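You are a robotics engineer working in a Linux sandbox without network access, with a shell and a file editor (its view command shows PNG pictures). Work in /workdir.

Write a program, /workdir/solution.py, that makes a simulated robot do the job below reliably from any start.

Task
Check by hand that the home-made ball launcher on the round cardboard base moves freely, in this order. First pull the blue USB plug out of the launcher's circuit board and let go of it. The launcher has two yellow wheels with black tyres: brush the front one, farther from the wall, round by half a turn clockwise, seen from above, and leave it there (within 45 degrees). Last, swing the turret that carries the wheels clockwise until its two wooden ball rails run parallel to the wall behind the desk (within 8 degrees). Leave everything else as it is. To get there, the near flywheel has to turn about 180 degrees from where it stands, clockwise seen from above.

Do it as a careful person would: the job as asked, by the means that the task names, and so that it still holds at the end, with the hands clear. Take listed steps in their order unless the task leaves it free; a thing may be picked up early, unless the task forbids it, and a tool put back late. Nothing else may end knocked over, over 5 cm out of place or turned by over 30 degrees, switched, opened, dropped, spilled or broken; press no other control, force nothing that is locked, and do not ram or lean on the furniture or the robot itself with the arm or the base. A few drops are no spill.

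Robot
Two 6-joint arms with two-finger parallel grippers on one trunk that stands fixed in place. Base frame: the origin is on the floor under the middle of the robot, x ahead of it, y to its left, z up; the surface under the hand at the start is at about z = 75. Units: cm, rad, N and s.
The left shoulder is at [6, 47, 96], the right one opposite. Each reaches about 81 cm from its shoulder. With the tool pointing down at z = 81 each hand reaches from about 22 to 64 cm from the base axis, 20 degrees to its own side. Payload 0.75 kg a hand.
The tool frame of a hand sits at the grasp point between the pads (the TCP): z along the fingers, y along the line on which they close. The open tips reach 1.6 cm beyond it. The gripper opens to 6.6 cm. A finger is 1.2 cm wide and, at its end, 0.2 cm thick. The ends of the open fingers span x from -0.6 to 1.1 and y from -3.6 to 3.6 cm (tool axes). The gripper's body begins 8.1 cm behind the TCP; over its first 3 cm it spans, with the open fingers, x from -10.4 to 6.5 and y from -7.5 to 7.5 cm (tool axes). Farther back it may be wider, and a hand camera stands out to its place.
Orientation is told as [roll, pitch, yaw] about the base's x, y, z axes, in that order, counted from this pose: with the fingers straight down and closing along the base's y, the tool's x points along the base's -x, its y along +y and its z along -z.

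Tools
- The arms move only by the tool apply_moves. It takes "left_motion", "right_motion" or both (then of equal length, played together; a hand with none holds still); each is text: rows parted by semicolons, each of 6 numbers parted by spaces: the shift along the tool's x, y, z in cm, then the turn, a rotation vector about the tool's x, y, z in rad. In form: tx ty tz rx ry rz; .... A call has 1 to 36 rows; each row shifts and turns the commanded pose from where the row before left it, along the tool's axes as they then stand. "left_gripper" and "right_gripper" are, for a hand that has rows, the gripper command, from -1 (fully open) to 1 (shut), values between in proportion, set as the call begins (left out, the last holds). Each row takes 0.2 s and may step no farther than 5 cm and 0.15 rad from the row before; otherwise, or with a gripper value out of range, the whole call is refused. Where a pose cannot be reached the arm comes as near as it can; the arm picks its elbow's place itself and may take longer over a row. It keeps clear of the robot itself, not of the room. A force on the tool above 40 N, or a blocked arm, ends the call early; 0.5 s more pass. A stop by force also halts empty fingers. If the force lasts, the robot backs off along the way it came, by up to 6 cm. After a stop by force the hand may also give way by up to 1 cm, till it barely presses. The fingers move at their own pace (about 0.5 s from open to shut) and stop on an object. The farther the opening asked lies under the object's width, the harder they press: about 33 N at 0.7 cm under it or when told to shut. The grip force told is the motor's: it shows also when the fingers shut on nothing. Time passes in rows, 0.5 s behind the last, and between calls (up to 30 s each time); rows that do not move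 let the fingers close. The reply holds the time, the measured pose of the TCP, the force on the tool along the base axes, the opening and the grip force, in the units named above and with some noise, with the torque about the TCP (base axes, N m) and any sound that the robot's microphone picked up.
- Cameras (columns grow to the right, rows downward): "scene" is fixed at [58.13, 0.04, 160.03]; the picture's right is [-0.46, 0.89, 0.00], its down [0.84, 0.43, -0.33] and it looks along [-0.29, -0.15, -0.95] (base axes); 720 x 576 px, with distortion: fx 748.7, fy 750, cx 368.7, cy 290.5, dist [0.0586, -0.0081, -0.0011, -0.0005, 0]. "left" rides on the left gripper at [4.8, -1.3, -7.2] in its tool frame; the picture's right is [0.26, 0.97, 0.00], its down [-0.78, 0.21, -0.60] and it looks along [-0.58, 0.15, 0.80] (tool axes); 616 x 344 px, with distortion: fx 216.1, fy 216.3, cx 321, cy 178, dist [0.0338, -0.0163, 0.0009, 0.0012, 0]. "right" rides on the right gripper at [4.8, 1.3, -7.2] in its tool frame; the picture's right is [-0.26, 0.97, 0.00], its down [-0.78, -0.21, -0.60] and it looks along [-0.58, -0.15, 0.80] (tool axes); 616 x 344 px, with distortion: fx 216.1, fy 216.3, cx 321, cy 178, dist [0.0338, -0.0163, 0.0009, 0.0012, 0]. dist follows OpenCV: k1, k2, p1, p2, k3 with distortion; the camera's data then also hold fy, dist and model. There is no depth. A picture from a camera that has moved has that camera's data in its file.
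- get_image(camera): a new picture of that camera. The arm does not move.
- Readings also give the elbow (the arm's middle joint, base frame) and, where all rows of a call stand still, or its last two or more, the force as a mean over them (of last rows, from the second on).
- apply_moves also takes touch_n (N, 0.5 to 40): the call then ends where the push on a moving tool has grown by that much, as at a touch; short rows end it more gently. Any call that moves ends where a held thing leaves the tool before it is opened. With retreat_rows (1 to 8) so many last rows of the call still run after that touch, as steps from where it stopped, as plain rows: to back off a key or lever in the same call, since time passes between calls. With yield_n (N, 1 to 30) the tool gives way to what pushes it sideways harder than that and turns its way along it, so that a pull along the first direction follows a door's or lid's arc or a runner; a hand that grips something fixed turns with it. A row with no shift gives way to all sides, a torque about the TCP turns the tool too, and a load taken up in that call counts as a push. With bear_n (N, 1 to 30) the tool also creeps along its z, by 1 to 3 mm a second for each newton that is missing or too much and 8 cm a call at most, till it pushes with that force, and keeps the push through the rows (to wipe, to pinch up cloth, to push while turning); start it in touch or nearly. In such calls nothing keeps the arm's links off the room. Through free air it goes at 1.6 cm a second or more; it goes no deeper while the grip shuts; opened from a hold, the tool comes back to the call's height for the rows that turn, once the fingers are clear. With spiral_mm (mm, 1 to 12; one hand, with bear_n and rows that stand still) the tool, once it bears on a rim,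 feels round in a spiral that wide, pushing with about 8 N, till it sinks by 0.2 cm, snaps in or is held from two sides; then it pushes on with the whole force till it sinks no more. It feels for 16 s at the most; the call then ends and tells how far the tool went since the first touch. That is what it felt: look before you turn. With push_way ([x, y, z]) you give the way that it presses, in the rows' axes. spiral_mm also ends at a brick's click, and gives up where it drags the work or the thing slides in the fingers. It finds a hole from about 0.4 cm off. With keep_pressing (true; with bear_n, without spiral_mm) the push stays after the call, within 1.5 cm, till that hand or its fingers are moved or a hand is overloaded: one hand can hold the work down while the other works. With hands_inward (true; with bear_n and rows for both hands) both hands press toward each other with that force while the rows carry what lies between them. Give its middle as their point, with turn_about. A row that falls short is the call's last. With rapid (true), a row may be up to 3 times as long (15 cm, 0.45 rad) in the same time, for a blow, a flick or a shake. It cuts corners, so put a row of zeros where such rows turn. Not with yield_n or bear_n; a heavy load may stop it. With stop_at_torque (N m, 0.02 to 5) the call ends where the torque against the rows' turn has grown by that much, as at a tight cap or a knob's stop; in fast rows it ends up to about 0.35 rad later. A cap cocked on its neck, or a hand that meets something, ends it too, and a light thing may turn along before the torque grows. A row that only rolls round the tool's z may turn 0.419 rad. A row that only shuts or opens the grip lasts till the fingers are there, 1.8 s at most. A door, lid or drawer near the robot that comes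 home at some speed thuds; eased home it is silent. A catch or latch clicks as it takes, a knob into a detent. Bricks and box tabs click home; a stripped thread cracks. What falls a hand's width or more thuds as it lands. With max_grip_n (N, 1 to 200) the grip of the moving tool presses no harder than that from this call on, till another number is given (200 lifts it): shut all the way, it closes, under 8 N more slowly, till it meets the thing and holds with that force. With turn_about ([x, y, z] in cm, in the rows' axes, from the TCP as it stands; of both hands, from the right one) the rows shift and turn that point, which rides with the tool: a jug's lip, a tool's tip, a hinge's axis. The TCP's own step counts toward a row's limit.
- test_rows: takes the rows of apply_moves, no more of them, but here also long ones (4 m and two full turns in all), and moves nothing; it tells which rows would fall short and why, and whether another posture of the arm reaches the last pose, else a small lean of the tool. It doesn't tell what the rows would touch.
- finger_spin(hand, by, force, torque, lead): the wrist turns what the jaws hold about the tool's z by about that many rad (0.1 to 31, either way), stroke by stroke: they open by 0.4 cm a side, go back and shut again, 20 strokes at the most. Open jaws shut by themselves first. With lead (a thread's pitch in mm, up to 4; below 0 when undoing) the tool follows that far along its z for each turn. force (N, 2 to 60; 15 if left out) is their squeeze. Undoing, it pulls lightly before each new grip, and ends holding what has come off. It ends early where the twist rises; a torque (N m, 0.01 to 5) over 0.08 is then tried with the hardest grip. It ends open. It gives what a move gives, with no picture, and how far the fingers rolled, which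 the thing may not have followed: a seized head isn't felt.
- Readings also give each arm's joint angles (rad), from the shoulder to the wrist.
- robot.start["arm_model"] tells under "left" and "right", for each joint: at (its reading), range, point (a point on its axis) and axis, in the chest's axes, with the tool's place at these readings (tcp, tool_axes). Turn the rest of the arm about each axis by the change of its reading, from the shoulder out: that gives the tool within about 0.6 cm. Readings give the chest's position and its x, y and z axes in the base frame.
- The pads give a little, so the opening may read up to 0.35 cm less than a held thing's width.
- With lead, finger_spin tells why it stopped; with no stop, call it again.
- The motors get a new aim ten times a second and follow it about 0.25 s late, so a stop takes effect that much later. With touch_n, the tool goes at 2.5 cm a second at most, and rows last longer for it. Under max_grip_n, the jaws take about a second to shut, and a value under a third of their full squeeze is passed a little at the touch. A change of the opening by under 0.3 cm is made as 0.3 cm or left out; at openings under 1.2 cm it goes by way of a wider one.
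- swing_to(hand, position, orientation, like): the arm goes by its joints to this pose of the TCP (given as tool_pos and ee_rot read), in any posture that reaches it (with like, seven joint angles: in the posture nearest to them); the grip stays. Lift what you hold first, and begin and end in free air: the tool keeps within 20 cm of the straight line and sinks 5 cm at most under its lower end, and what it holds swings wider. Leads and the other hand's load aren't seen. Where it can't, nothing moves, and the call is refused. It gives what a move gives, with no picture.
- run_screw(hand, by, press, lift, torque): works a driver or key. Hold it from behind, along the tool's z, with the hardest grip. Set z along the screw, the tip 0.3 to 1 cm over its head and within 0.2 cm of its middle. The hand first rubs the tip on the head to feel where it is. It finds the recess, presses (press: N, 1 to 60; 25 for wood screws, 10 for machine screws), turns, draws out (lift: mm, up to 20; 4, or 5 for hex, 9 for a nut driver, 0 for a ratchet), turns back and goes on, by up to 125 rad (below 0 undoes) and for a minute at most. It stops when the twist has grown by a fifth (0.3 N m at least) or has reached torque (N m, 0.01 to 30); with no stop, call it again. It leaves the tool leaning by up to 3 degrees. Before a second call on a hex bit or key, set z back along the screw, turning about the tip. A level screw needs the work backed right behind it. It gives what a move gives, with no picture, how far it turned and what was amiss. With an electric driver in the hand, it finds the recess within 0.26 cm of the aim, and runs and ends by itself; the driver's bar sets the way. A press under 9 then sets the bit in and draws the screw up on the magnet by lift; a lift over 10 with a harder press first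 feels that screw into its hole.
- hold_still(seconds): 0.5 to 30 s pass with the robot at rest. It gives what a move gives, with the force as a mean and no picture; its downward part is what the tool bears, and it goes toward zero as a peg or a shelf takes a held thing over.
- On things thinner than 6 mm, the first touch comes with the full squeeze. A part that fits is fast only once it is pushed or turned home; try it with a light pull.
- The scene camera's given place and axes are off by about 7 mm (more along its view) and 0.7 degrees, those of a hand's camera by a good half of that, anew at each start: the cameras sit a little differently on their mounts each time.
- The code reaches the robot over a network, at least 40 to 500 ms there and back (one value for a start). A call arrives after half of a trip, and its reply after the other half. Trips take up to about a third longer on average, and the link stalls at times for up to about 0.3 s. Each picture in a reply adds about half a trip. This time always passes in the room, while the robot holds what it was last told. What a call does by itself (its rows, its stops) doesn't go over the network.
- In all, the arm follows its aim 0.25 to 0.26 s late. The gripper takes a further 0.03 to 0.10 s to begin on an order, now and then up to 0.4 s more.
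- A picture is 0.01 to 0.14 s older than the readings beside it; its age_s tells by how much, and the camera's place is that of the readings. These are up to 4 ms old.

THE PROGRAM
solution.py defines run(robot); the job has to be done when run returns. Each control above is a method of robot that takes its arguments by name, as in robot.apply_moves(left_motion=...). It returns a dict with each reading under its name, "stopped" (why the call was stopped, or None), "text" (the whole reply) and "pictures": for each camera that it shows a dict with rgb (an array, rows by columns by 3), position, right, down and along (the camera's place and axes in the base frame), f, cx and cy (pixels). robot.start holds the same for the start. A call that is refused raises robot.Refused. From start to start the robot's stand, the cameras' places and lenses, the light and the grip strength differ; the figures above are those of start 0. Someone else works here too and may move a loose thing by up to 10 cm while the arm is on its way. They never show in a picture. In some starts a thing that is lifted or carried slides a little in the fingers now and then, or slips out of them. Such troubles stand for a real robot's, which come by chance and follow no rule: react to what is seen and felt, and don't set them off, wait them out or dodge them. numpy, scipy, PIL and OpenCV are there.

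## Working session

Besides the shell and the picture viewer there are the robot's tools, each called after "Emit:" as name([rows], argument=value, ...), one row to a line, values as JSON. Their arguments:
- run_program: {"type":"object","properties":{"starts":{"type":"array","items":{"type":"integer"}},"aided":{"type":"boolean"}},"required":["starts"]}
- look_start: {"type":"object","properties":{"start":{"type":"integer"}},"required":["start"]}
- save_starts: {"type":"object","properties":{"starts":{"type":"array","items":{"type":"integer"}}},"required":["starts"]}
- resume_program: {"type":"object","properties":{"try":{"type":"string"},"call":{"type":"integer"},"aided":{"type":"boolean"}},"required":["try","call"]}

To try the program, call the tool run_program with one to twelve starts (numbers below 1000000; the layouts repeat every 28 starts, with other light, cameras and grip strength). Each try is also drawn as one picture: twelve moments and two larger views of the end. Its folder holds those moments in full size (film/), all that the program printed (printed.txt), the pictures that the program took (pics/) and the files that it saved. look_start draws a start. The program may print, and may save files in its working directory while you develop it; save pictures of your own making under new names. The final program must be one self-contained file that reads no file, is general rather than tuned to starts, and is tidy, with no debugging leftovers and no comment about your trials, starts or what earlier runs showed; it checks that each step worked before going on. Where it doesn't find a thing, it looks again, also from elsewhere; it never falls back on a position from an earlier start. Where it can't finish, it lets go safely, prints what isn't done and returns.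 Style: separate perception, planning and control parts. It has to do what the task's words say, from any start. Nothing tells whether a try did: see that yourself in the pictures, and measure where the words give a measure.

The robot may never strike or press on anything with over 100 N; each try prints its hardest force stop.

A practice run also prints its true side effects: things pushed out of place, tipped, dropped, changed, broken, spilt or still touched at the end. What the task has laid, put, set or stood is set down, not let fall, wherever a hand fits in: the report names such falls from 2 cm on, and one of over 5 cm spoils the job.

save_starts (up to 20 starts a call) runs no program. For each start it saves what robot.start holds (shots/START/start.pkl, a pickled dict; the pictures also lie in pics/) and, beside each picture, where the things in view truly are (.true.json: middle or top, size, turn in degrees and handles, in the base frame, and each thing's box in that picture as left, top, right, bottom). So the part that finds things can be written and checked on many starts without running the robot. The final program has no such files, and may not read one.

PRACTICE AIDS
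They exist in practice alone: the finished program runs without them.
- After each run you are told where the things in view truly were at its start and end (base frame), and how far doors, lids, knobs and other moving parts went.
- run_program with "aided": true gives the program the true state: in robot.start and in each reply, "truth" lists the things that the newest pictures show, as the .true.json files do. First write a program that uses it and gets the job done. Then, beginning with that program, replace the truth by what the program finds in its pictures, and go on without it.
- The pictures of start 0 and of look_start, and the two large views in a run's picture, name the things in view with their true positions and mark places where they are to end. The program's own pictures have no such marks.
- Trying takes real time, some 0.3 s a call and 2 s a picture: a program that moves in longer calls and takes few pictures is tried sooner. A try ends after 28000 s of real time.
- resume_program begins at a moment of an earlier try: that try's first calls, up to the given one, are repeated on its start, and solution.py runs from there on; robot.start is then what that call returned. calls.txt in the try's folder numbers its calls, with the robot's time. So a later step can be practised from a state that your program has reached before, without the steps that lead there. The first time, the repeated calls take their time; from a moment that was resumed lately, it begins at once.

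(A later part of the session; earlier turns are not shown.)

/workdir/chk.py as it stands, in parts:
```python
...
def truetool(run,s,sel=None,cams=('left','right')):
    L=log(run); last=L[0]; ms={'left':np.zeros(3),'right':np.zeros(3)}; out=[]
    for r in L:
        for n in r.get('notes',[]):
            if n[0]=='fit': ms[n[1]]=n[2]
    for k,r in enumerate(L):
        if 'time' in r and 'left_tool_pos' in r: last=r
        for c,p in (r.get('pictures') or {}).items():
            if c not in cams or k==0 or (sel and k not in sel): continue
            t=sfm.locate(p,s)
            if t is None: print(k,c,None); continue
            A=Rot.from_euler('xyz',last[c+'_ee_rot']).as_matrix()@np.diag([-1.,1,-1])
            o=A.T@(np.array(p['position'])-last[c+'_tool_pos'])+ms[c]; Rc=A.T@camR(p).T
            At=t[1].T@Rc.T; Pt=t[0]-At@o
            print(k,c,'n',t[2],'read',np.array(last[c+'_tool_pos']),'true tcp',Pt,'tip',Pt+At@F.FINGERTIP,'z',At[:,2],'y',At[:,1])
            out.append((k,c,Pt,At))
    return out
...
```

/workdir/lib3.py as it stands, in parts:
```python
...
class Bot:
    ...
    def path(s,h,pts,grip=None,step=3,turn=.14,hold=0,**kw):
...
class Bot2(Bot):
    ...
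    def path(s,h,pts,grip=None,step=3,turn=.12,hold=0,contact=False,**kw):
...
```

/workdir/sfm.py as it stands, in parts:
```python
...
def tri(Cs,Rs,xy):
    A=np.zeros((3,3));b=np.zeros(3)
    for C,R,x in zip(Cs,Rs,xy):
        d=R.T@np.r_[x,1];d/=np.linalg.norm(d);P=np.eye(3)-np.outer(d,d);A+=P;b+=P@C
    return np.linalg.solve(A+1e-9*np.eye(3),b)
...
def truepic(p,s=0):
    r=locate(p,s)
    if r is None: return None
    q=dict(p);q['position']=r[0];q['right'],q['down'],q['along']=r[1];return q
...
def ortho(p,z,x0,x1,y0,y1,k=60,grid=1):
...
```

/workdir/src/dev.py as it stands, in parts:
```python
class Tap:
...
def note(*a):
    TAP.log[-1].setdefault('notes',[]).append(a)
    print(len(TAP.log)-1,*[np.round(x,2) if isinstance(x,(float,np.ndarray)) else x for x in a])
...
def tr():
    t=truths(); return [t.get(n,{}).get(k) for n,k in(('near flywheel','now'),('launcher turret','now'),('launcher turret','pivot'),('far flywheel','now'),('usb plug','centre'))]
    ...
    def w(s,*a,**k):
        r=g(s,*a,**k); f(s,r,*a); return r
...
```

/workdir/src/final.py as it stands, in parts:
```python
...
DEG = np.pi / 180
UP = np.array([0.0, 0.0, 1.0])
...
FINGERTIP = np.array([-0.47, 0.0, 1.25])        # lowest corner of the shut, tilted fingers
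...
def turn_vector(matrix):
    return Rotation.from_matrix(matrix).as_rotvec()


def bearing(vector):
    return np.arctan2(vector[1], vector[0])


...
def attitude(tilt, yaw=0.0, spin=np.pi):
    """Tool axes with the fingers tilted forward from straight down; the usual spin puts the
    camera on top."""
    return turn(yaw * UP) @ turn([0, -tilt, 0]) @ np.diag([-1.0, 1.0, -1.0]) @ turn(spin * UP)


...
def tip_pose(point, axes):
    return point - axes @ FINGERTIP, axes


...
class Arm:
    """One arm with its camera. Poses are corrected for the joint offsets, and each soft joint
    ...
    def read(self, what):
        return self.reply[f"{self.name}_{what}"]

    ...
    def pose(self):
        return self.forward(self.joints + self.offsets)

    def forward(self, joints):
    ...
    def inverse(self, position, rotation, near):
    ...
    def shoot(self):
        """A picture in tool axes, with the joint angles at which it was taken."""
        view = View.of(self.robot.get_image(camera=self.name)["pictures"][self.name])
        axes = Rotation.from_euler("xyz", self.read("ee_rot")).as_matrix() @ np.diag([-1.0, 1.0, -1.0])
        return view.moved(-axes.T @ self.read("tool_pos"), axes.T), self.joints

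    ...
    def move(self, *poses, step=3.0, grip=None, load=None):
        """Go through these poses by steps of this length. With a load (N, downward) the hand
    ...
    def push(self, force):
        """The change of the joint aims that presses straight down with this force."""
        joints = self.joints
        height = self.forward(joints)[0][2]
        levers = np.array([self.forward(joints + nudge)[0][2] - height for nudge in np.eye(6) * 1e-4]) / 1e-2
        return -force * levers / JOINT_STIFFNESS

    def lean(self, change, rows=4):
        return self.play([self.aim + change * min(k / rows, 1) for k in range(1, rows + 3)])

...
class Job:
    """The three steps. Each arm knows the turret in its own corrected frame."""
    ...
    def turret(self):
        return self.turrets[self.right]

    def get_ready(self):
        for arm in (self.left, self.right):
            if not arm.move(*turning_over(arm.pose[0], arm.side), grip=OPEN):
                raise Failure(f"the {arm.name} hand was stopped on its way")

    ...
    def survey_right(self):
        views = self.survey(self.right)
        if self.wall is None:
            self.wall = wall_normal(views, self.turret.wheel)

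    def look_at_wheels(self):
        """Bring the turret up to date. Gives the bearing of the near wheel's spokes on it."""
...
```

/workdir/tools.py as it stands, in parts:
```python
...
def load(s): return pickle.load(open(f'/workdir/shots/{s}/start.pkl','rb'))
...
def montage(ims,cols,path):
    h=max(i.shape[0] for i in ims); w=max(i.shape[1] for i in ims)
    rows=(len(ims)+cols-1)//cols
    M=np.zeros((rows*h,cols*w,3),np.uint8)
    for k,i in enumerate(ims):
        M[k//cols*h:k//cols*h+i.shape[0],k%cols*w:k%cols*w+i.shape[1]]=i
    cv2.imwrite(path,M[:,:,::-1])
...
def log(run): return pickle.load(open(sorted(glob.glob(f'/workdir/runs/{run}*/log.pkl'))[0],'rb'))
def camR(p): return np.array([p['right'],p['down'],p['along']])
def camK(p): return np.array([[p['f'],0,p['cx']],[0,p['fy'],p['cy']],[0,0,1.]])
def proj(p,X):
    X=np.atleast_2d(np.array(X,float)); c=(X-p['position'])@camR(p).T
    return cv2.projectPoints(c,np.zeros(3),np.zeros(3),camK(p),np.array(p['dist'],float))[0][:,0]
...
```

Emit:
run_program(starts=[0], aided=true)

```text
start 0: the program ran to its end; ended at 102 s after 81 calls; force stops 0; side effects: none; picture: runs/019_start0/film.png
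truly, at the start (base frame, cm): usb plug middle [45.3, -5.9, 76.7], turned -90.0 degrees; near flywheel middle [48.1, 0.1, 90.0], turned to -0.0 degrees (shut 0.0, open 360.0); launcher turret middle [49.3, 12.1, 97.4], turned to 20.0 degrees (shut 0.0, open 30.0); jumper wire middle [46.5, -5.7, 83.3]; jumper wire middle [47.0, -6.9, 83.2]; jumper wire middle [47.9, -0.2, 81.0]; jumper wire middle [37.3, 7.7, 74.6]; jumper wire middle [42.9, 6.5, 76.6]; hot glue stick middle [51.8, -23.9, 76.3], turned -16.0 degrees; hot glue stick middle [52.1, -22.7, 76.3], turned -16.0 degrees; jumper wire middle [37.0, 8.6, 74.1]; hot glue stick middle [52.4, -21.5, 76.3], turned -16.0 degrees; far flywheel middle [58.0, 3.6, 90.2], turned to -0.0 degrees (shut 0.0, open 360.0); jumper wire middle [42.5, 10.1, 75.9]; jumper wire middle [49.6, -16.1, 76.2]; jumper wire middle [45.2, -14.2, 75.5]
truly, at the end (base frame, cm): usb plug middle [45.3, -5.9, 76.7], turned -90.0 degrees; near flywheel middle [48.1, 0.1, 90.0], turned to 0.2 degrees (shut 0.0, open 360.0); launcher turret middle [49.4, 12.1, 97.4], turned to 20.0 degrees (shut 0.0, open 30.0); jumper wire middle [46.5, -5.7, 83.3]; jumper wire middle [47.0, -6.9, 83.2]; jumper wire middle [42.5, 10.1, 75.9]; jumper wire middle [37.3, 7.7, 74.6]; jumper wire middle [42.9, 6.5, 76.6]; jumper wire middle [47.9, -0.2, 81.0]; far flywheel middle [58.0, 3.6, 90.2], turned to -0.0 degrees (shut 0.0, open 360.0); jumper wire middle [41.8, 12.7, 75.2]; jumper wire middle [37.0, 8.6, 74.1]; jumper wire middle [44.2, -5.0, 77.6]; jumper wire middle [43.4, -4.9, 76.3]; jumper wire middle [43.6, -1.9, 75.8]; sensor lead middle [52.9, -8.6, 77.9]
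truly, parts that move: near flywheel turns from 0 (shut) to 360 (open) degrees: -0 at the start, -0 to 0.2 on the way, 0.2 at the end; launcher turret turns from 0 (shut) to 30 (open) degrees: 20 at the start, 20 to 20 on the way, 20 at the end; far flywheel turns from 0 (shut) to 360 (open) degrees: -0 at the start, -0 to -0 on the way, -0 at the end
[-0.0, 20.0, [54.6, 2.9, 84.8], -0.0, [45.3, -5.9, 76.7]]
19 above 2.35 6 r 2.34 az 311 h 0.64 [2.7, 2.8, 5.4] [-0.0, 20.0, [54.6, 2.9, 84.8]]
20 lean right [50.4  -3.49 90.71] [0.8, 3.2, 14.0]
21 down r 2.28 az 307 h -0.05 [0.8, 3.2, 14.0] [0.0, 20.0, [54.6, 2.9, 84.8]]
24 stroke r 2.40 az 290 h 0.01 [10.5, 15.5, 3.2] [0.0, 20.0, [54.6, 2.9, 84.8]]
26 stroke r 2.57 az 271 h -0.03 [11.0, 13.0, 1.8] [0.0, 20.0, [54.6, 2.9, 84.8]]
29 wheels -40.01 [49.06 -1.72 90.76] off wall 19.36 true [0.0, 20.0, [54.6, 2.9, 84.8], -0.0, [45.3, -5.9, 76.7]]
32 above 1.6 6 r 1.64 az 308 h 0.66 [0.3, 3.4, 6.5] [0.0, 20.0, [54.6, 2.9, 84.8]]
33 lean right [50.21 -3.23 90.78] [4.4, 7.7, 13.6]
34 down r 1.90 az 307 h 0.02 [4.4, 7.7, 13.6] [0.1, 20.0, [54.6, 2.9, 84.8]]
37 stroke r 1.68 az 290 h 0.04 [12.1, 15.1, 2.2] [0.1, 20.0, [54.6, 2.9, 84.8]]
39 stroke r 1.69 az 269 h -0.05 [11.0, 14.6, 1.1] [0.1, 20.0, [54.6, 2.9, 84.8]]
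42 wheels -39.89 [49.01 -1.67 90.76] off wall 19.46 true [0.1, 20.0, [54.6, 2.9, 84.8], -0.0, [45.3, -5.9, 76.7]]
45 above 1.0 6 r 0.98 az 315 h 0.67 [1.6, 4.4, 5.9] [0.1, 20.0, [54.6, 2.9, 84.8]]
46 lean right [49.77 -2.61 90.66] [3.4, 4.3, 12.8]
47 down r 1.20 az 309 h -0.10 [3.4, 4.3, 12.8] [0.1, 20.0, [54.6, 2.9, 84.8]]
50 stroke r 1.14 az 290 h 0.00 [11.3, 15.5, 3.0] [0.1, 20.0, [54.6, 2.9, 84.8]]
52 stroke r 1.16 az 273 h 0.03 [11.2, 14.7, 2.1] [0.1, 20.0, [54.6, 2.9, 84.8]]
55 wheels -39.82 [49.15 -1.64 90.76] off wall 19.4 true [0.1, 20.0, [54.6, 2.9, 84.8], -0.0, [45.3, -5.9, 76.7]]
58 above 2.35 1 r 2.37 az 307 h 0.53 [2.4, 3.2, 6.7] [0.1, 20.0, [54.6, 2.9, 84.8]]
59 lean right [50.42 -3.5  90.74] [-4.5, -7.0, 6.2]
60 down r 2.25 az 304 h -0.02 [-4.5, -7.0, 6.2] [0.1, 20.0, [54.6, 2.9, 84.8]]
63 stroke r 2.18 az 291 h -0.01 [12.3, 16.9, -2.1] [0.1, 20.0, [54.6, 2.9, 84.8]]
65 stroke r 2.18 az 266 h 0.07 [13.2, 15.7, -3.7] [0.1, 20.0, [54.6, 2.9, 84.8]]
68 wheels -39.76 [49.01 -1.65 90.76] off wall 19.33 true [0.1, 20.0, [54.6, 2.9, 84.8], -0.0, [45.3, -5.9, 76.7]]
71 above 2.0 6 r 1.89 az 242 h 0.49 [1.9, 2.7, 4.8] [0.1, 20.0, [54.6, 2.9, 84.8]]
72 lean right [48.09 -3.3  90.75] [4.0, 4.1, 13.1]
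73 down r 1.89 az 241 h -0.01 [4.0, 4.1, 13.1] [0.2, 20.0, [54.6, 2.9, 84.8]]
76 stroke r 1.98 az 221 h -0.06 [-5.1, -10.9, 6.6] [0.2, 20.0, [54.6, 2.9, 84.8]]
78 stroke r 1.92 az 204 h -0.02 [-7.4, -14.3, 7.1] [0.2, 20.0, [54.6, 2.9, 84.8]]
81 wheels -39.83 [49.09 -1.67 90.76] off wall 19.23 true [0.2, 20.0, [54.6, 2.9, 84.8], -0.0, [45.3, -5.9, 76.7]]
```

```bash
cd /workdir && python - <<'EOF'
from tools import *
L=log('019')
ims=[]
for k,c in((19,'right'),(21,'right'),(22,'left'),(26,'right'),(47,'right'),(48,'left')):
    i=L[k]['pictures'][c]['rgb']
    i=i[40:250,150:490] if c=='right' else i[0:210,150:490]
    i=cv2.resize(i,None,fx=1.8,fy=1.8,interpolation=cv2.INTER_CUBIC).copy(); cv2.putText(i,str(k),(3,18),0,.6,(255,255,0),2); ims.append(i)
montage(ims,3,'v/a.png')
EOF
sed -i "s/if n\[0\]=='fit': ms/if n[0]=='fit': ms/" chk.py; python chk.py 019 0 | cut -c1-130 | sed -n 5,18p
```

```text
16 right n 211 read [44.24 -4.59 96.25] true tcp [44.08 -3.21 97.53] tip [44.9  -2.96 96.5 ] z [ 0.83  0.25 -0.49] y [ 0.29 -0.96 
19 right n 76 read [49.26 -3.19 92.45] true tcp [49.03 -2.22 93.27] tip [49.68 -2.02 92.11] z [ 0.74  0.23 -0.63] y [ 0.29 -0.96  
21 right n 61 read [49.05 -3.2  91.79] true tcp [49.1  -2.18 92.82] tip [49.73 -2.01 91.65] z [ 0.73  0.22 -0.64] y [ 0.29 -0.96  
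22 left n 30 read [36.17 12.2  91.6 ] true tcp [35.01 10.48 91.71] tip [35.83  9.55 91.21] z [ 0.67 -0.74 -0.02] y [-0.74 -0.67  0
24 right n 76 read [48.54 -3.7  91.81] true tcp [48.45 -2.54 92.84] tip [49.08 -2.36 91.68] z [ 0.74  0.22 -0.64] y [ 0.29 -0.96  
26 right n 76 read [47.66 -3.97 91.8 ] true tcp [47.56 -2.77 92.72] tip [48.19 -2.6  91.56] z [ 0.74  0.21 -0.64] y [ 0.29 -0.96  
29 right n 239 read [44.36 -4.57 96.38] true tcp [44.23 -3.19 97.64] tip [45.05 -2.94 96.61] z [ 0.83  0.25 -0.49] y [ 0.29 -0.96 
32 right n 74 read [48.72 -2.78 92.45] true tcp [48.62 -1.68 93.45] tip [49.26 -1.5  92.29] z [ 0.74  0.22 -0.64] y [ 0.29 -0.96  
34 right n 64 read [48.78 -2.93 91.76] true tcp [48.68 -1.82 92.79] tip [49.32 -1.65 91.63] z [ 0.74  0.21 -0.64] y [ 0.29 -0.96  
35 left n 29 read [36.25 12.19 91.56] true tcp [34.97 10.56 92.02] tip [35.8   9.64 91.51] z [ 0.67 -0.74 -0.03] y [-0.74 -0.67  0
37 right n 62 read [48.25 -3.08 91.78] true tcp [48.12 -1.87 92.73] tip [48.76 -1.69 91.58] z [ 0.74  0.22 -0.64] y [ 0.29 -0.96  
39 right n 80 read [47.69 -3.24 91.78] true tcp [47.62 -2.09 92.88] tip [48.26 -1.9  91.73] z [ 0.74  0.22 -0.64] y [ 0.29 -0.96  
42 right n 251 read [44.41 -4.52 96.53] true tcp [44.26 -3.13 97.79] tip [45.07 -2.87 96.77] z [ 0.83  0.26 -0.49] y [ 0.29 -0.96 
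45 right n 68 read [48.32 -2.13 92.47] true tcp [48.16 -1.   93.28] tip [48.8  -0.82 92.12] z [ 0.74  0.21 -0.64] y [ 0.29 -0.96  
```

View /workdir/v/a.png

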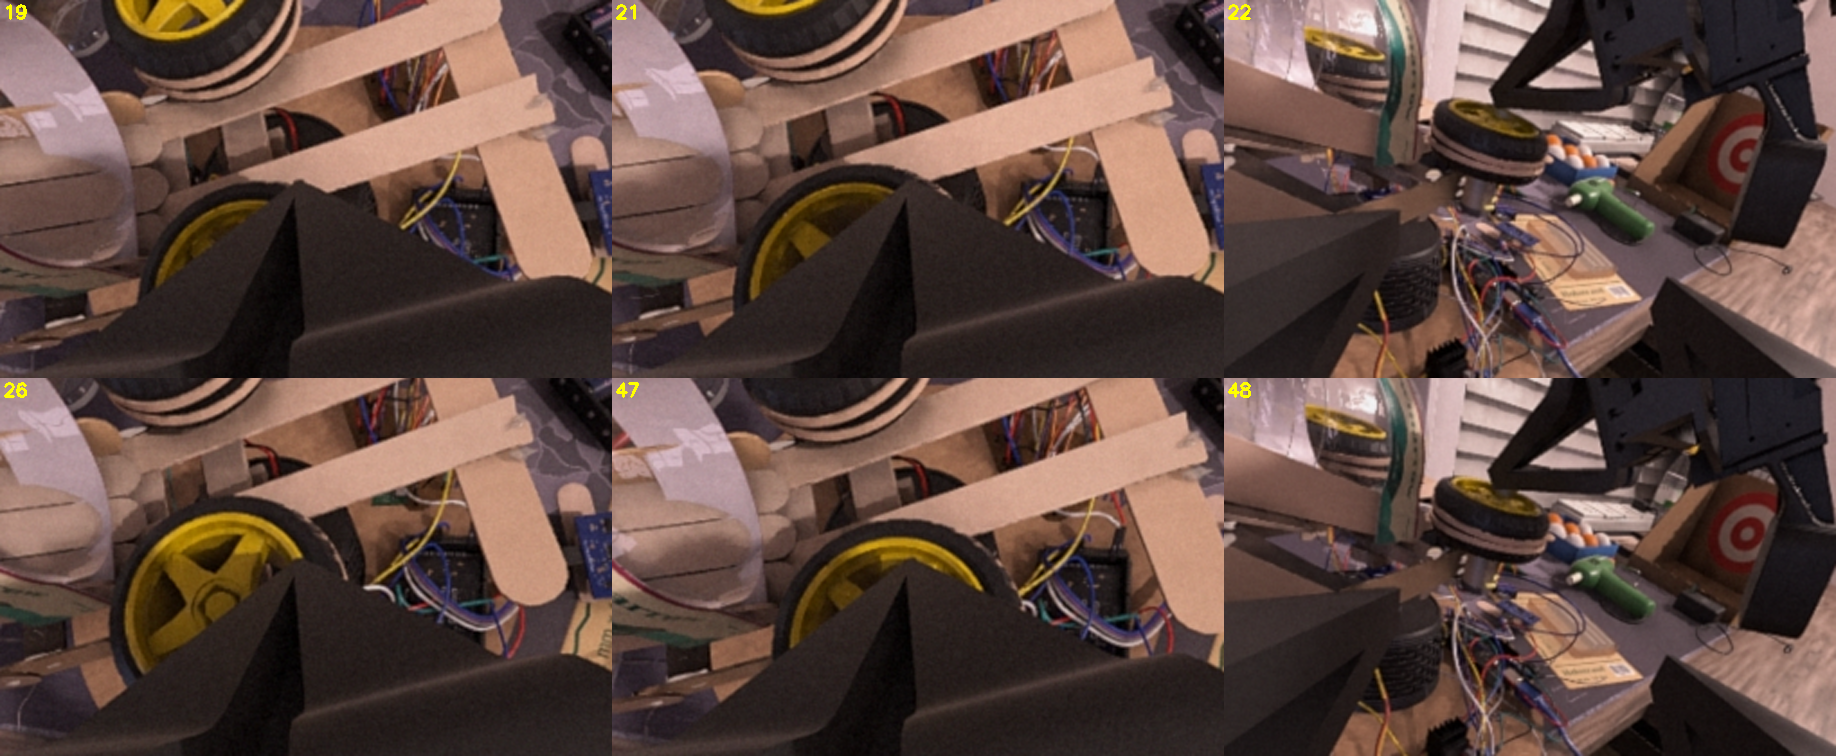

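```bash
cd /workdir && cat > reach.py <<'EOF'
import sys; sys.path.insert(0,'src')
from tools import *
from final import *
np.set_printoptions(precision=2,suppress=True,linewidth=170)
class Rb: start=load(0)
R=Arm(Rb,'right'); L=Arm(Rb,'left')
def ik(a,p,A,q0):
    q=a.inverse(p,A,q0); P,B=a.forward(q); return q,np.linalg.norm(P-p)+20*np.linalg.norm(turn_vector(B.T@A))
if __name__=='__main__':
  for w in([48.1,.1,91.3],[54.5,6,91.3]):
    for tilt in(25,30,35,40,45):
        s=''
        for yaw in(15,25,35,45):
            for spin in(180,140):
                q,e=ik(R,*tip_pose(np.array(w)+[1,-2,0],attitude(tilt*DEG,yaw*DEG,spin*DEG)),np.array([1.0,.5,1.3,-.6,.7,-1.8]))
                s+=' | y%d s%d e%.1f el%.2f r%.1f'%(yaw,spin,e,q[2],q[5])
        print(w[0],tilt,s)
EOF
python reach.py
```

```text
48.1 25  | y15 s180 e0.0 el0.87 r-2.4 | y15 s140 e2.1 el0.95 r-3.0 | y25 s180 e0.0 el0.94 r-2.7 | y25 s140 e5.2 el1.13 r-3.0 | y35 s180 e0.0 el0.98 r-2.9 | y35 s140 e8.0 el1.30 r-3.0 | y45 s180 e1.6 el1.01 r-3.0 | y45 s140 e10.5 el1.45 r-3.0
48.1 30  | y15 s180 e0.0 el1.01 r-2.4 | y15 s140 e0.7 el1.02 r-3.0 | y25 s180 e0.0 el1.08 r-2.6 | y25 s140 e3.7 el1.20 r-3.0 | y35 s180 e0.0 el1.12 r-2.8 | y35 s140 e6.4 el1.36 r-3.0 | y45 s180 e1.3 el1.15 r-3.0 | y45 s140 e8.8 el1.50 r-3.0
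48.1 35  | y15 s180 e0.0 el1.12 r-2.3 | y15 s140 e0.0 el1.11 r-3.0 | y25 s180 e0.0 el1.20 r-2.5 | y25 s140 e2.1 el1.26 r-3.0 | y35 s180 e0.0 el1.24 r-2.8 | y35 s140 e4.8 el1.40 r-3.0 | y45 s180 e0.9 el1.27 r-3.0 | y45 s140 e7.1 el1.53 r-3.0
48.1 40  | y15 s180 e0.0 el1.22 r-2.1 | y15 s140 e0.0 el1.21 r-2.8 | y25 s180 e0.0 el1.30 r-2.4 | y25 s140 e0.5 el1.31 r-3.0 | y35 s180 e0.0 el1.35 r-2.7 | y35 s140 e3.1 el1.45 r-3.0 | y45 s180 e0.6 el1.37 r-3.0 | y45 s140 e5.5 el1.56 r-3.0
48.1 45  | y15 s180 e0.0 el1.30 r-2.0 | y15 s140 e0.0 el1.30 r-2.7 | y25 s180 e0.0 el1.39 r-2.2 | y25 s140 e0.0 el1.39 r-2.9 | y35 s180 e0.0 el1.44 r-2.5 | y35 s140 e1.4 el1.48 r-3.0 | y45 s180 e0.3 el1.46 r-3.0 | y45 s140 e3.8 el1.59 r-3.0
54.5 25  | y15 s180 e5.0 el0.20 r-2.5 | y15 s140 e6.9 el0.43 r-3.0 | y25 s180 e4.3 el0.20 r-2.7 | y25 s140 e9.0 el0.66 r-3.0 | y35 s180 e3.9 el0.20 r-2.9 | y35 s140 e11.4 el0.88 r-3.0 | y45 s180 e4.5 el0.23 r-3.0 | y45 s140 e13.6 el1.08 r-3.0
54.5 30  | y15 s180 e3.5 el0.20 r-2.5 | y15 s140 e5.2 el0.46 r-3.0 | y25 s180 e2.6 el0.20 r-2.7 | y25 s140 e7.3 el0.71 r-3.0 | y35 s180 e2.1 el0.20 r-2.9 | y35 s140 e9.6 el0.93 r-3.0 | y45 s180 e3.0 el0.27 r-3.0 | y45 s140 e11.9 el1.12 r-3.0
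54.5 35  | y15 s180 e2.0 el0.20 r-2.5 | y15 s140 e3.5 el0.48 r-3.0 | y25 s180 e1.0 el0.20 r-2.7 | y25 s140 e5.5 el0.76 r-3.0 | y35 s180 e0.3 el0.20 r-2.9 | y35 s140 e7.9 el0.98 r-3.0 | y45 s180 e1.9 el0.45 r-3.0 | y45 s140 e10.1 el1.15 r-3.0
54.5 40  | y15 s180 e0.6 el0.20 r-2.5 | y15 s140 e1.8 el0.49 r-3.0 | y25 s180 e0.0 el0.47 r-2.6 | y25 s140 e3.8 el0.80 r-3.0 | y35 s180 e0.0 el0.62 r-2.8 | y35 s140 e6.1 el1.01 r-3.0 | y45 s180 e1.4 el0.69 r-3.0 | y45 s140 e8.4 el1.17 r-3.0
54.5 45  | y15 s180 e0.0 el0.50 r-2.3 | y15 s140 e0.0 el0.48 r-3.0 | y25 s180 e0.0 el0.72 r-2.5 | y25 s140 e2.0 el0.84 r-3.0 | y35 s180 e0.0 el0.82 r-2.8 | y35 s140 e4.4 el1.05 r-3.0 | y45 s180 e1.0 el0.87 r-3.0 | y45 s140 e6.6 el1.20 r-3.0
```

```bash
cd /workdir && cat > src/exp3.py <<'EOF'


def run(robot):
    job=Job(robot); job.get_ready(); job.survey_right(); arm=job.right; L=job.left
    def st(tag):
        arm.shoot(); d=arm.pose[0]+arm.pose[1]@FINGERTIP-job.turret.wheel
        note(tag,'r %.2f az %.0f h %.2f'%(np.hypot(*d[:2]),bearing(d)/DEG%360,d[2]),arm.read('ft_force'),tr()[:2])
    for r,F,az,tilt,yaw,g in((2.3,6,310,30,25,1),(2.3,6,310,38,25,1),(2.3,6,310,45,25,1),(2.3,2,310,45,35,1),(2.3,6,310,50,15,.6),(2.3,15,310,50,15,1)):
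        job.look_at_wheels(); w=job.turret.wheel
        P=lambda a,up: tip_pose(w+[r*np.cos(a*DEG),r*np.sin(a*DEG),up],attitude(tilt*DEG,yaw*DEG))
        arm.move(P(az,2),grip=g); arm.move(P(az,.5),step=.7); st('above %s %s %s %s'%(tilt,yaw,F,g))
        arm.lean(arm.push(F+4)); st('down')
        level=arm.pose[0][2]-P(az,0)[0][2]
        for a in(az,az-20):
            arm.move(*[P(a-d,level) for d in(5,10,15,20)],step=.7,load=F); st('stroke')
        p,A=arm.pose; arm.move((p+2*UP,A),step=.9)
    job.look_at_wheels()
EOF
sed -i "/^hook(Arm,'lean'/d" src/dev.py; sed -i "s/^hook(Job,'look_at_wheels'.*/hook(Job,'look_at_wheels',lambda s,r:note('wheels',r\/DEG,s.turret.wheel,'off wall',(s.turret.line-(s.wall or 0))\/DEG,'true',tr()[:4]))/" src/dev.py
cat src/final.py src/exp3.py src/dev.py > solution.py && python -c "import solution"
```

```text
(no output)
```

Emit:
run_program(starts=[0], aided=true)

```text
start 0: the program ran to its end; ended at 114 s after 87 calls; force stops 0; side effects: none; picture: runs/020_start0/film.png
truly, at the start (base frame, cm): usb plug middle [45.3, -5.9, 76.7], turned -90.0 degrees; near flywheel middle [48.1, 0.1, 90.0], turned to -0.0 degrees (shut 0.0, open 360.0); launcher turret middle [49.3, 12.1, 97.4], turned to 20.0 degrees (shut 0.0, open 30.0); jumper wire middle [46.5, -5.7, 83.3]; jumper wire middle [47.0, -6.9, 83.2]; jumper wire middle [47.9, -0.2, 81.0]; jumper wire middle [37.3, 7.7, 74.6]; jumper wire middle [42.9, 6.5, 76.6]; hot glue stick middle [51.8, -23.9, 76.3], turned -16.0 degrees; hot glue stick middle [52.1, -22.7, 76.3], turned -16.0 degrees; jumper wire middle [37.0, 8.6, 74.1]; hot glue stick middle [52.4, -21.5, 76.3], turned -16.0 degrees; far flywheel middle [58.0, 3.6, 90.2],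 turned to -0.0 degrees (shut 0.0, open 360.0); jumper wire middle [42.5, 10.1, 75.9]; jumper wire middle [49.6, -16.1, 76.2]; jumper wire middle [45.2, -14.2, 75.5]
truly, at the end (base frame, cm): usb plug middle [45.3, -5.9, 76.7], turned -90.0 degrees; near flywheel middle [47.9, 0.7, 90.0], turned to -79.5 degrees (shut 0.0, open 360.0); launcher turret middle [50.2, 12.5, 97.4], turned to 14.8 degrees (shut 0.0, open 30.0); jumper wire middle [46.2, -5.3, 83.3]; jumper wire middle [46.8, -6.6, 83.0]; far flywheel middle [58.0, 3.3, 90.2], turned to -0.0 degrees (shut 0.0, open 360.0); jumper wire middle [47.9, -0.2, 81.0]; jumper wire middle [44.2, -5.0, 77.6]; jumper wire middle [43.4, -4.9, 76.3]; jumper wire middle [43.6, -1.8, 75.8]; sensor lead middle [52.9, -8.6, 77.9]; sensor lead middle [53.1, -8.6, 78.0]; sensor lead middle [53.4, -8.6, 78.0]; sensor lead middle [53.6, -8.6, 78.0]; jumper wire middle [42.9, 6.5, 76.6]; ball launcher middle [55.0, 3.8, 79.9], turned -92.0 degrees
truly, parts that move: near flywheel turns from 0 (shut) to 360 (open) degrees: -0 at the start, -79.5 to 1.9 on the way, -79.5 at the end; launcher turret turns from 0 (shut) to 30 (open) degrees: 20 at the start, 14.8 to 20.1 on the way, 14.8 at the end; far flywheel turns from 0 (shut) to 360 (open) degrees: -0 at the start, -0 to -0 on the way, -0 at the end
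13 fit right [-0.17 -0.07  0.67] [-0.01  0.43  0.53 -5.78  0.6   0.16] [48.93 -1.77 90.7 ] 18.29
13 wall -1.82
15 wheels -40.42 [49.   -1.73 90.7 ] off wall 19.83 true [-0.0, 20.0, [54.6, 2.9, 84.8], -0.0]
18 above 30 25 6 1 r 2.43 az 313 h 0.84 [2.6, 3.4, 7.0] [-0.0, 20.0]
20 down r 2.46 az 311 h 0.08 [-0.1, 0.4, 12.6] [1.9, 20.1]
22 stroke r 2.48 az 292 h 0.05 [16.1, 16.8, 9.0] [-17.6, 19.4]
24 stroke r 2.42 az 273 h 0.15 [14.7, 15.8, 8.4] [-37.1, 18.4]
27 wheels -8.57 [48.84 -1.53 90.7 ] off wall 17.51 true [-41.2, 17.8, [54.6, 2.9, 84.8], -0.0]
30 above 38 25 6 1 r 2.55 az 310 h 0.41 [2.0, 3.2, 6.5] [-41.2, 17.8]
32 down r 2.59 az 310 h -0.03 [6.1, 10.8, 17.5] [-40.3, 17.4]
34 stroke r 2.38 az 294 h 0.05 [15.1, 15.1, 5.5] [-55.5, 16.2]
36 stroke r 2.42 az 272 h -0.00 [13.8, 14.9, 5.7] [-76.1, 15.1]
39 wheels -46.65 [48.71 -1.17 90.7 ] off wall 14.87 true [-77.9, 15.0, [54.6, 2.9, 84.8], -0.0]
42 above 45 25 6 1 r 2.51 az 310 h 0.71 [2.7, 3.5, 6.4] [-77.9, 15.0]
44 down r 2.60 az 307 h -0.07 [2.4, 2.9, 13.0] [-77.0, 14.8]
46 stroke r 2.38 az 288 h 0.02 [12.2, 14.2, 3.2] [-79.5, 14.9]
48 stroke r 2.47 az 272 h -0.02 [12.4, 15.1, 3.1] [-79.5, 14.9]
51 wheels -46.85 [48.73 -1.19 90.7 ] off wall 14.7 true [-79.5, 14.9, [54.6, 2.9, 84.8], -0.0]
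54 above 45 35 2 1 r 2.55 az 312 h 0.52 [1.4, 3.5, 6.5] [-79.5, 14.9]
56 down r 2.58 az 310 h -0.09 [8.3, 11.3, 11.8] [-77.8, 14.9]
58 stroke r 2.39 az 290 h 0.07 [12.9, 14.8, 0.7] [-78.6, 14.8]
60 stroke r 2.34 az 268 h -0.02 [12.0, 14.9, 0.2] [-78.6, 14.8]
63 wheels -47.14 [48.72 -1.25 90.7 ] off wall 14.59 true [-78.6, 14.8, [54.6, 2.9, 84.8], -0.0]
66 above 50 15 6 0.6 r 2.29 az 309 h 0.16 [-3.6, -2.1, 4.6] [-78.6, 14.8]
68 down r 2.41 az 310 h -0.09 [-4.1, -5.7, 13.2] [-78.6, 14.8]
70 stroke r 2.50 az 293 h -0.04 [11.1, 15.9, 0.9] [-78.6, 14.8]
72 stroke r 2.62 az 275 h -0.03 [11.7, 12.6, -0.1] [-79.3, 14.8]
75 wheels -47.05 [48.64 -1.16 90.7 ] off wall 14.6 true [-79.5, 14.8, [54.6, 2.9, 84.8], -0.0]
78 above 50 15 15 1 r 2.31 az 309 h 0.50 [1.0, 4.1, 5.9] [-79.5, 14.8]
80 down r 2.49 az 307 h -0.09 [1.3, 3.8, 21.6] [-79.4, 14.8]
82 stroke r 2.49 az 290 h -0.01 [10.1, 14.1, 10.8] [-79.5, 14.8]
84 stroke r 2.57 az 273 h -0.06 [9.7, 12.5, 9.9] [-79.5, 14.8]
87 wheels -46.65 [48.76 -1.16 90.7 ] off wall 14.6 true [-79.5, 14.8, [54.6, 2.9, 84.8], -0.0]
```

```bash
cd /workdir && python - <<'EOF'
from tools import *
import sfm
L=log('015_start0')
p=sfm.truepic(L[16]['pictures']['left'],0); q=sfm.truepic(L[6]['pictures']['left'],0); r=sfm.truepic(L[31]['pictures']['right'],0)
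ims=[sfm.ortho(x,75.7,37,52,-2,16,k=34) for x in(p,q,r)]
ims+=[cv2.resize(L[k]['pictures']['left']['rgb'],(612,342)) for k in(6,16,18)]
montage(ims,3,'v/a.png')
EOF
```

```text
(no output)
```

View /workdir/v/a.png

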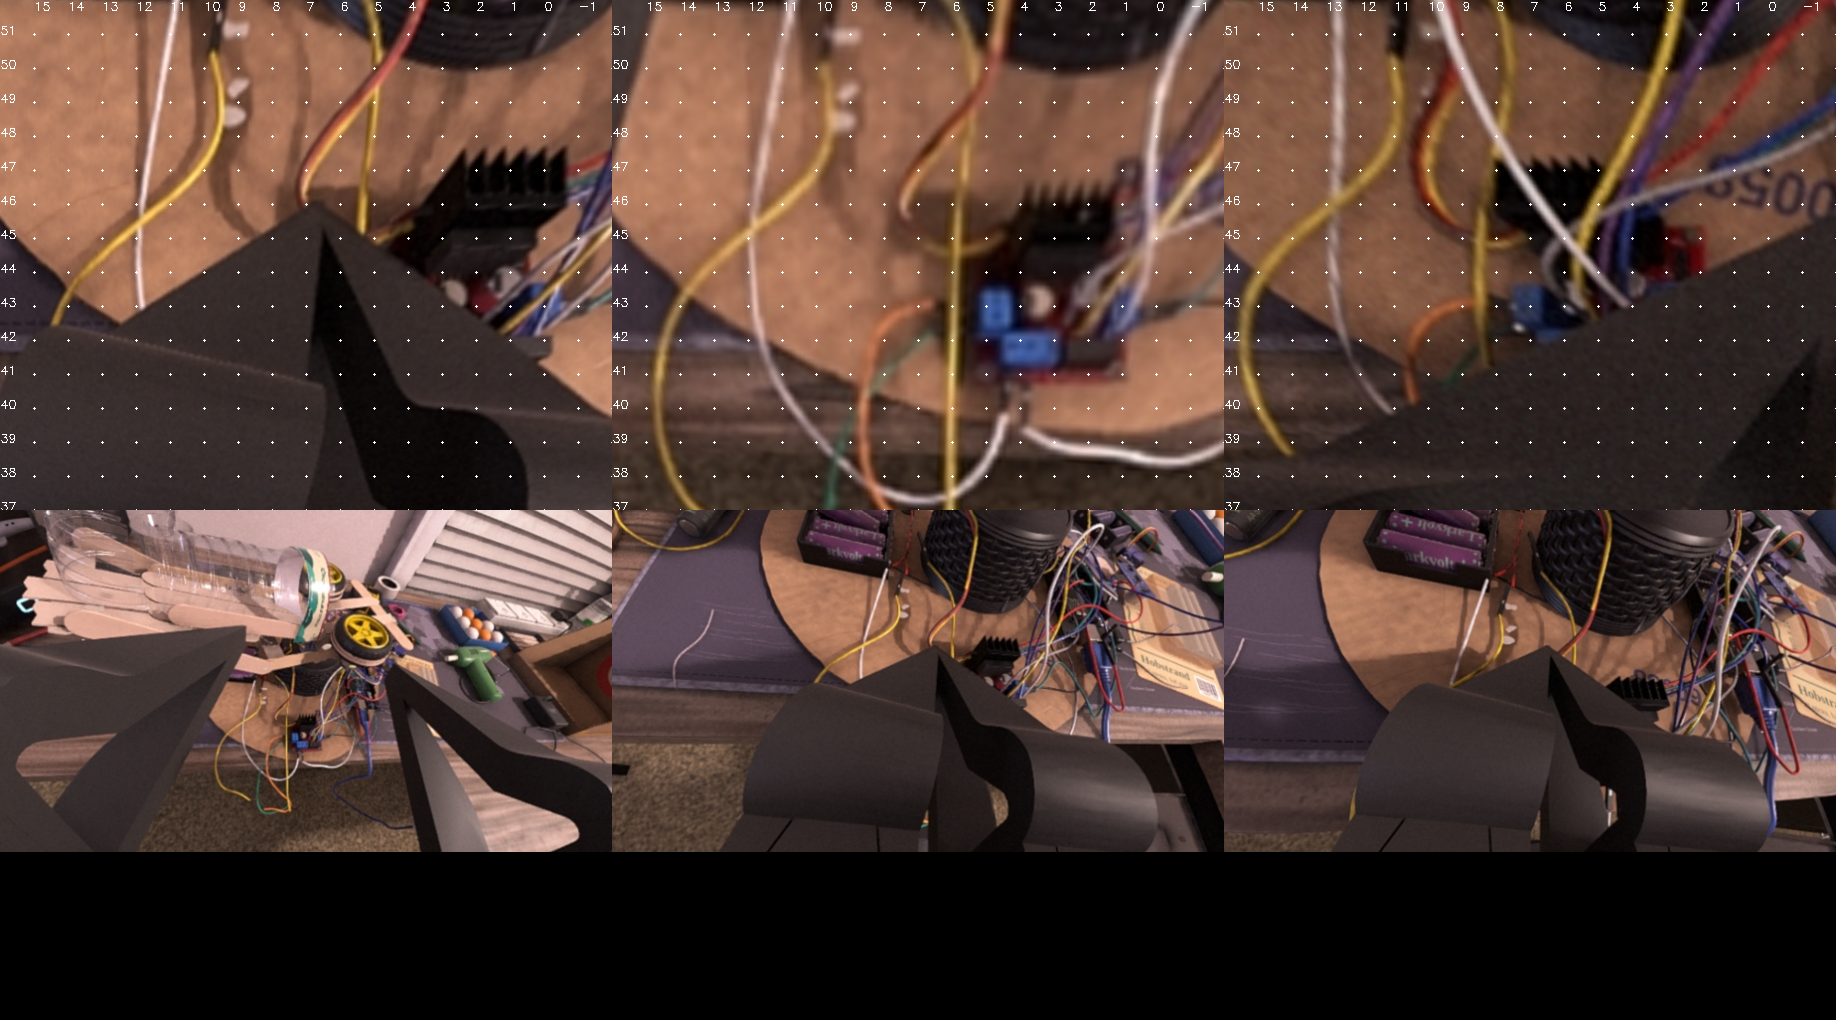

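```bash
cd /workdir && python - <<'EOF'
from tools import *
import sfm
L=log('015_start0'); M=log('019')
P=[sfm.truepic(L[6]['pictures']['left'],0),sfm.truepic(L[10]['pictures']['left'],0),sfm.truepic(L[25]['pictures']['right'],0),sfm.truepic(L[21]['pictures']['right'],0),sfm.truepic(M[22]['pictures']['left'],0),sfm.truepic(L[8]['pictures']['left'],0)]
pickle.dump(P,open('v/P.pkl','wb'))
ims=[]
for p in P:
    c=proj(p,[46,9,87])[0].astype(int); x0=max(0,min(c[0]-100,416)); y0=max(0,min(c[1]-70,204))
    i=cv2.resize(p['rgb'][y0:y0+140,x0:x0+200],None,fx=3,fy=3,interpolation=cv2.INTER_CUBIC).copy()
    for x in range(-(-x0//20)*20,x0+200,20): cv2.putText(i,str(x),((x-x0)*3,10),0,.35,(0,255,255)); cv2.line(i,((x-x0)*3,0),((x-x0)*3,16),(0,255,255))
    for y in range(-(-y0//20)*20,y0+140,20): cv2.putText(i,str(y),(0,(y-y0)*3),0,.35,(0,255,255)); cv2.line(i,(0,(y-y0)*3),(26,(y-y0)*3),(0,255,255))
    ims.append(i); print(x0,y0,p['position'].round(1))
montage(ims,3,'v/a.png')
EOF
```

```text
173 88 [ 31.4  10.8 104.9]
106 61 [ 34.1   2.7 106.1]
170 99 [ 34.2  -0.4 106.5]
133 103 [ 31.8  -8.3 105.4]
117 64 [31.3 16.7 96.7]
139 116 [ 37.9   5.9 114.5]
```

View /workdir/v/a.png

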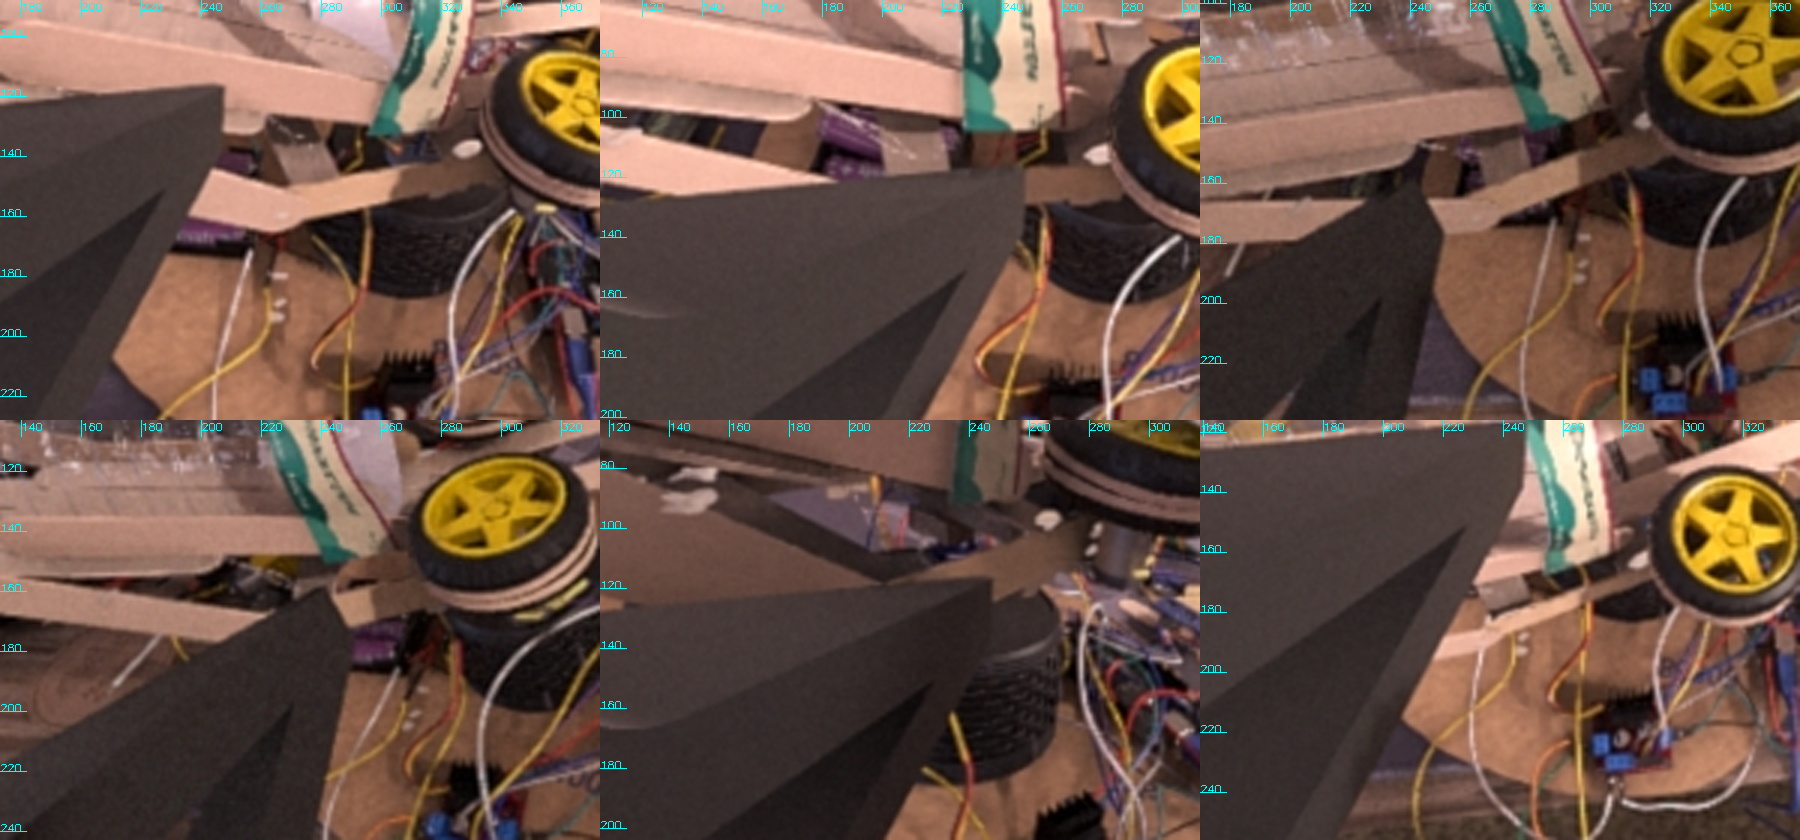

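```bash
cd /workdir && python - <<'EOF'
from tools import *
import sfm
np.set_printoptions(precision=2,suppress=True)
P=pickle.load(open('v/P.pkl','rb'))
def xy(p,uv): return cv2.undistortPoints(np.array([[uv]],float),camK(p),np.array(p['dist'],float))[0,0]
def T(d):
    X=sfm.tri([P[k]['position'] for k in d],[camR(P[k]) for k in d],[xy(P[k],uv) for k,uv in d.items()])
    print(X,[ (proj(P[k],X)[0]-uv).round(1) for k,uv in d.items()])
T({0:(264.7,165.3),2:(255,176.7),5:(232.3,191.7)})
T({0:(272,151.5),2:(263,166),4:(212,118)})
# lower edge of rising stick: planes
def plane(k,a,b):
    p=P[k]; r=[camR(p).T@np.r_[xy(p,u),1] for u in(a,b)]; n=np.cross(*r); return n/np.linalg.norm(n),p['position']
def line(pl):
    for y in(8,10,12,14,16,18):
        A=np.array([n[[0,2]] for n,c in pl]); b=np.array([n@c-n[1]*y for n,c in pl]); print(y,np.linalg.lstsq(A,b,rcond=None)[0])
line([plane(0,(237,160),(264,165)),plane(3,(134,166),(209,177)),plane(2,(171,180),(200,180)),plane(5,(217,195),(232,191.7))])
print('upper');line([plane(0,(244,144.5),(272,151.5)),plane(3,(134,155.5),(220,168)),plane(2,(171,165.5),(225,166)),plane(4,(126,86),(211,118))])
EOF
```

```text
[44.88  9.99 87.65] [array([-0.4, -2.6]), array([ 3.2, -0.8]), array([-2.1,  2.9])]
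[45.76  9.34 88.4 ] [array([-0.2,  0. ]), array([-0.8, -1.2]), array([1.9, 1.6])]
8 [46.05 85.09]
10 [45.35 86.5 ]
12 [44.66 87.92]
14 [43.96 89.33]
16 [43.26 90.75]
18 [42.57 92.17]
upper
8 [45.96 87.7 ]
10 [45.37 88.93]
12 [44.79 90.16]
14 [44.21 91.38]
16 [43.62 92.61]
18 [43.04 93.83]
```

```bash
cd /workdir && cat > dump.py <<'EOF'
import sys
from tools import *
np.set_printoptions(precision=2,suppress=True,linewidth=200)
run,a,b=sys.argv[1],int(sys.argv[2]),int(sys.argv[3])
L=log(run)
for k,r in enumerate(L):
    if not a<=k<=b: continue
    A=r.get('args',{}); T={t['name']:t for t in r.get('truth') or []}
    t=[T.get(n,{}).get(f) for n,f in(('near flywheel','now'),('launcher turret','now'),('launcher turret','pivot'),('usb plug','centre'))]
    h='left' if 'left_motion' in A else 'right' if 'right_motion' in A else None
    if h: print(k,r['time'],h[0],A[h+'_motion'].count(';')+1,np.array(r[h+'_tool_pos']),'F',np.array(r[h+'_ft_force']),'w',r[h+'_gripper_width'],r['stopped'] or '',t)
    else: print(k,A.get('camera'),t)
EOF
python dump.py 018 29 48; ls runs/018_start0/film
```

```text
29 57.3 l 17 [38.94 10.66 83.37] F [-4.3 10.8  5.6] w 0.0  [-0.0, 20.0, [54.6, 2.9, 84.8], [45.3, -5.9, 76.7]]
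30 59.0 l 5 [40.66 10.59 80.64] F [-6.8  9.6  7.1] w 0.0  [-0.0, 20.0, [54.6, 2.9, 84.8], [45.3, -5.9, 76.7]]
31 scene [-0.0, 20.0, [54.6, 2.9, 84.8], [45.3, -5.9, 76.7]]
32 61.0 l 5 [45.72  9.35 78.  ] F [-11.8  13.1  13.5] w 0.0  [0.1, 19.7, [55.4, 2.6, 84.8], [46.2, -6.3, 76.7]]
33 62.5 l 4 [45.88 10.04 77.31] F [ 1.6 -3.8  4.7] w 0.0  [0.1, 19.6, [55.4, 2.6, 84.8], [46.3, -6.3, 76.7]]
34 63.9 l 4 [45.77 10.26 77.04] F [ 0.6  0.2 -8.8] w 0.0  [0.1, 19.6, [55.4, 2.6, 84.8], [46.3, -6.3, 76.7]]
35 65.4 l 4 [46.59  9.46 77.11] F [-11.8  11.8  10.1] w 0.0  [0.5, 18.9, [55.7, 2.4, 84.8], [46.7, -6.6, 76.7]]
36 66.6 l 3 [46.9   9.72 76.83] F [-7.4  9.2  9.3] w 0.0  [0.4, 19.2, [55.8, 2.3, 84.8], [46.7, -6.7, 76.7]]
37 68.5 l 6 [46.94  9.89 76.52] F [-4.6  7.2 16.9] w 0.0  [0.4, 19.2, [55.8, 2.3, 84.8], [46.7, -6.7, 76.7]]
38 70.3 l 6 [47.03  9.98 76.52] F [ 2.9 -5.5 23.7] w 0.0  [0.4, 19.2, [55.8, 2.3, 84.8], [46.7, -6.7, 76.7]]
39 72.2 l 6 [47.07 10.13 76.49] F [-0.5  2.7 32.3] w 0.0  [0.4, 19.2, [55.8, 2.3, 84.8], [46.7, -6.7, 76.7]]
40 73.9 r 5 [37.55 -7.89 82.66] F [ 1.  -2.5 -8.9] w 3.08  [0.4, 19.2, [55.8, 2.3, 84.8], [46.7, -6.7, 76.7]]
41 right [0.4, 19.2, [55.8, 2.3, 84.8], [46.7, -6.7, 76.7]]
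42 75.8 r 5 [42.22 -8.69 79.93] F [ -7.  -11.6   7.2] w 3.08  [0.4, 19.2, [55.8, 2.3, 84.8], [46.7, -6.7, 76.7]]
43 right [0.4, 19.2, [55.8, 2.3, 84.8], [46.7, -6.7, 76.7]]
44 77.5 r 4 [45.29 -8.76 77.84] F [ -8.9 -12.5   7.6] w 3.08  [0.4, 19.2, [55.8, 2.3, 84.8], [46.7, -6.7, 76.7]]
45 78.7 r 3 [45.76 -8.68 76.12] F [-6.7 -8.9  6.8] w 3.08  [0.4, 19.2, [55.8, 2.3, 84.8], [46.7, -6.7, 76.7]]
46 80.4 r 4 [45.79 -8.84 76.03] F [ -8.6 -11.    7. ] w 1.25  [0.4, 19.2, [55.8, 2.3, 84.8], [46.8, -6.6, 76.7]]
47 82.0 r 5 [43.09 -8.93 75.8 ] F [  8.5  13.  -12.5] w 1.25  [0.4, 19.2, [55.8, 2.3, 84.8], [44.1, -6.6, 76.4]]
48 83.7 r 4 [43.   -8.96 75.85] F [  7.2  11.4 -11.3] w 3.12  [0.4, 19.2, [55.8, 2.3, 84.8], [44.1, -6.7, 76.3]]
00_0s.png
01_22s.png
02_41s.png
03_59s.png
04_77s.png
05_95s.png
06_123s.png
07_146s.png
08_172s.png
09_204s.png
10_254s.png
11_288s.png
```

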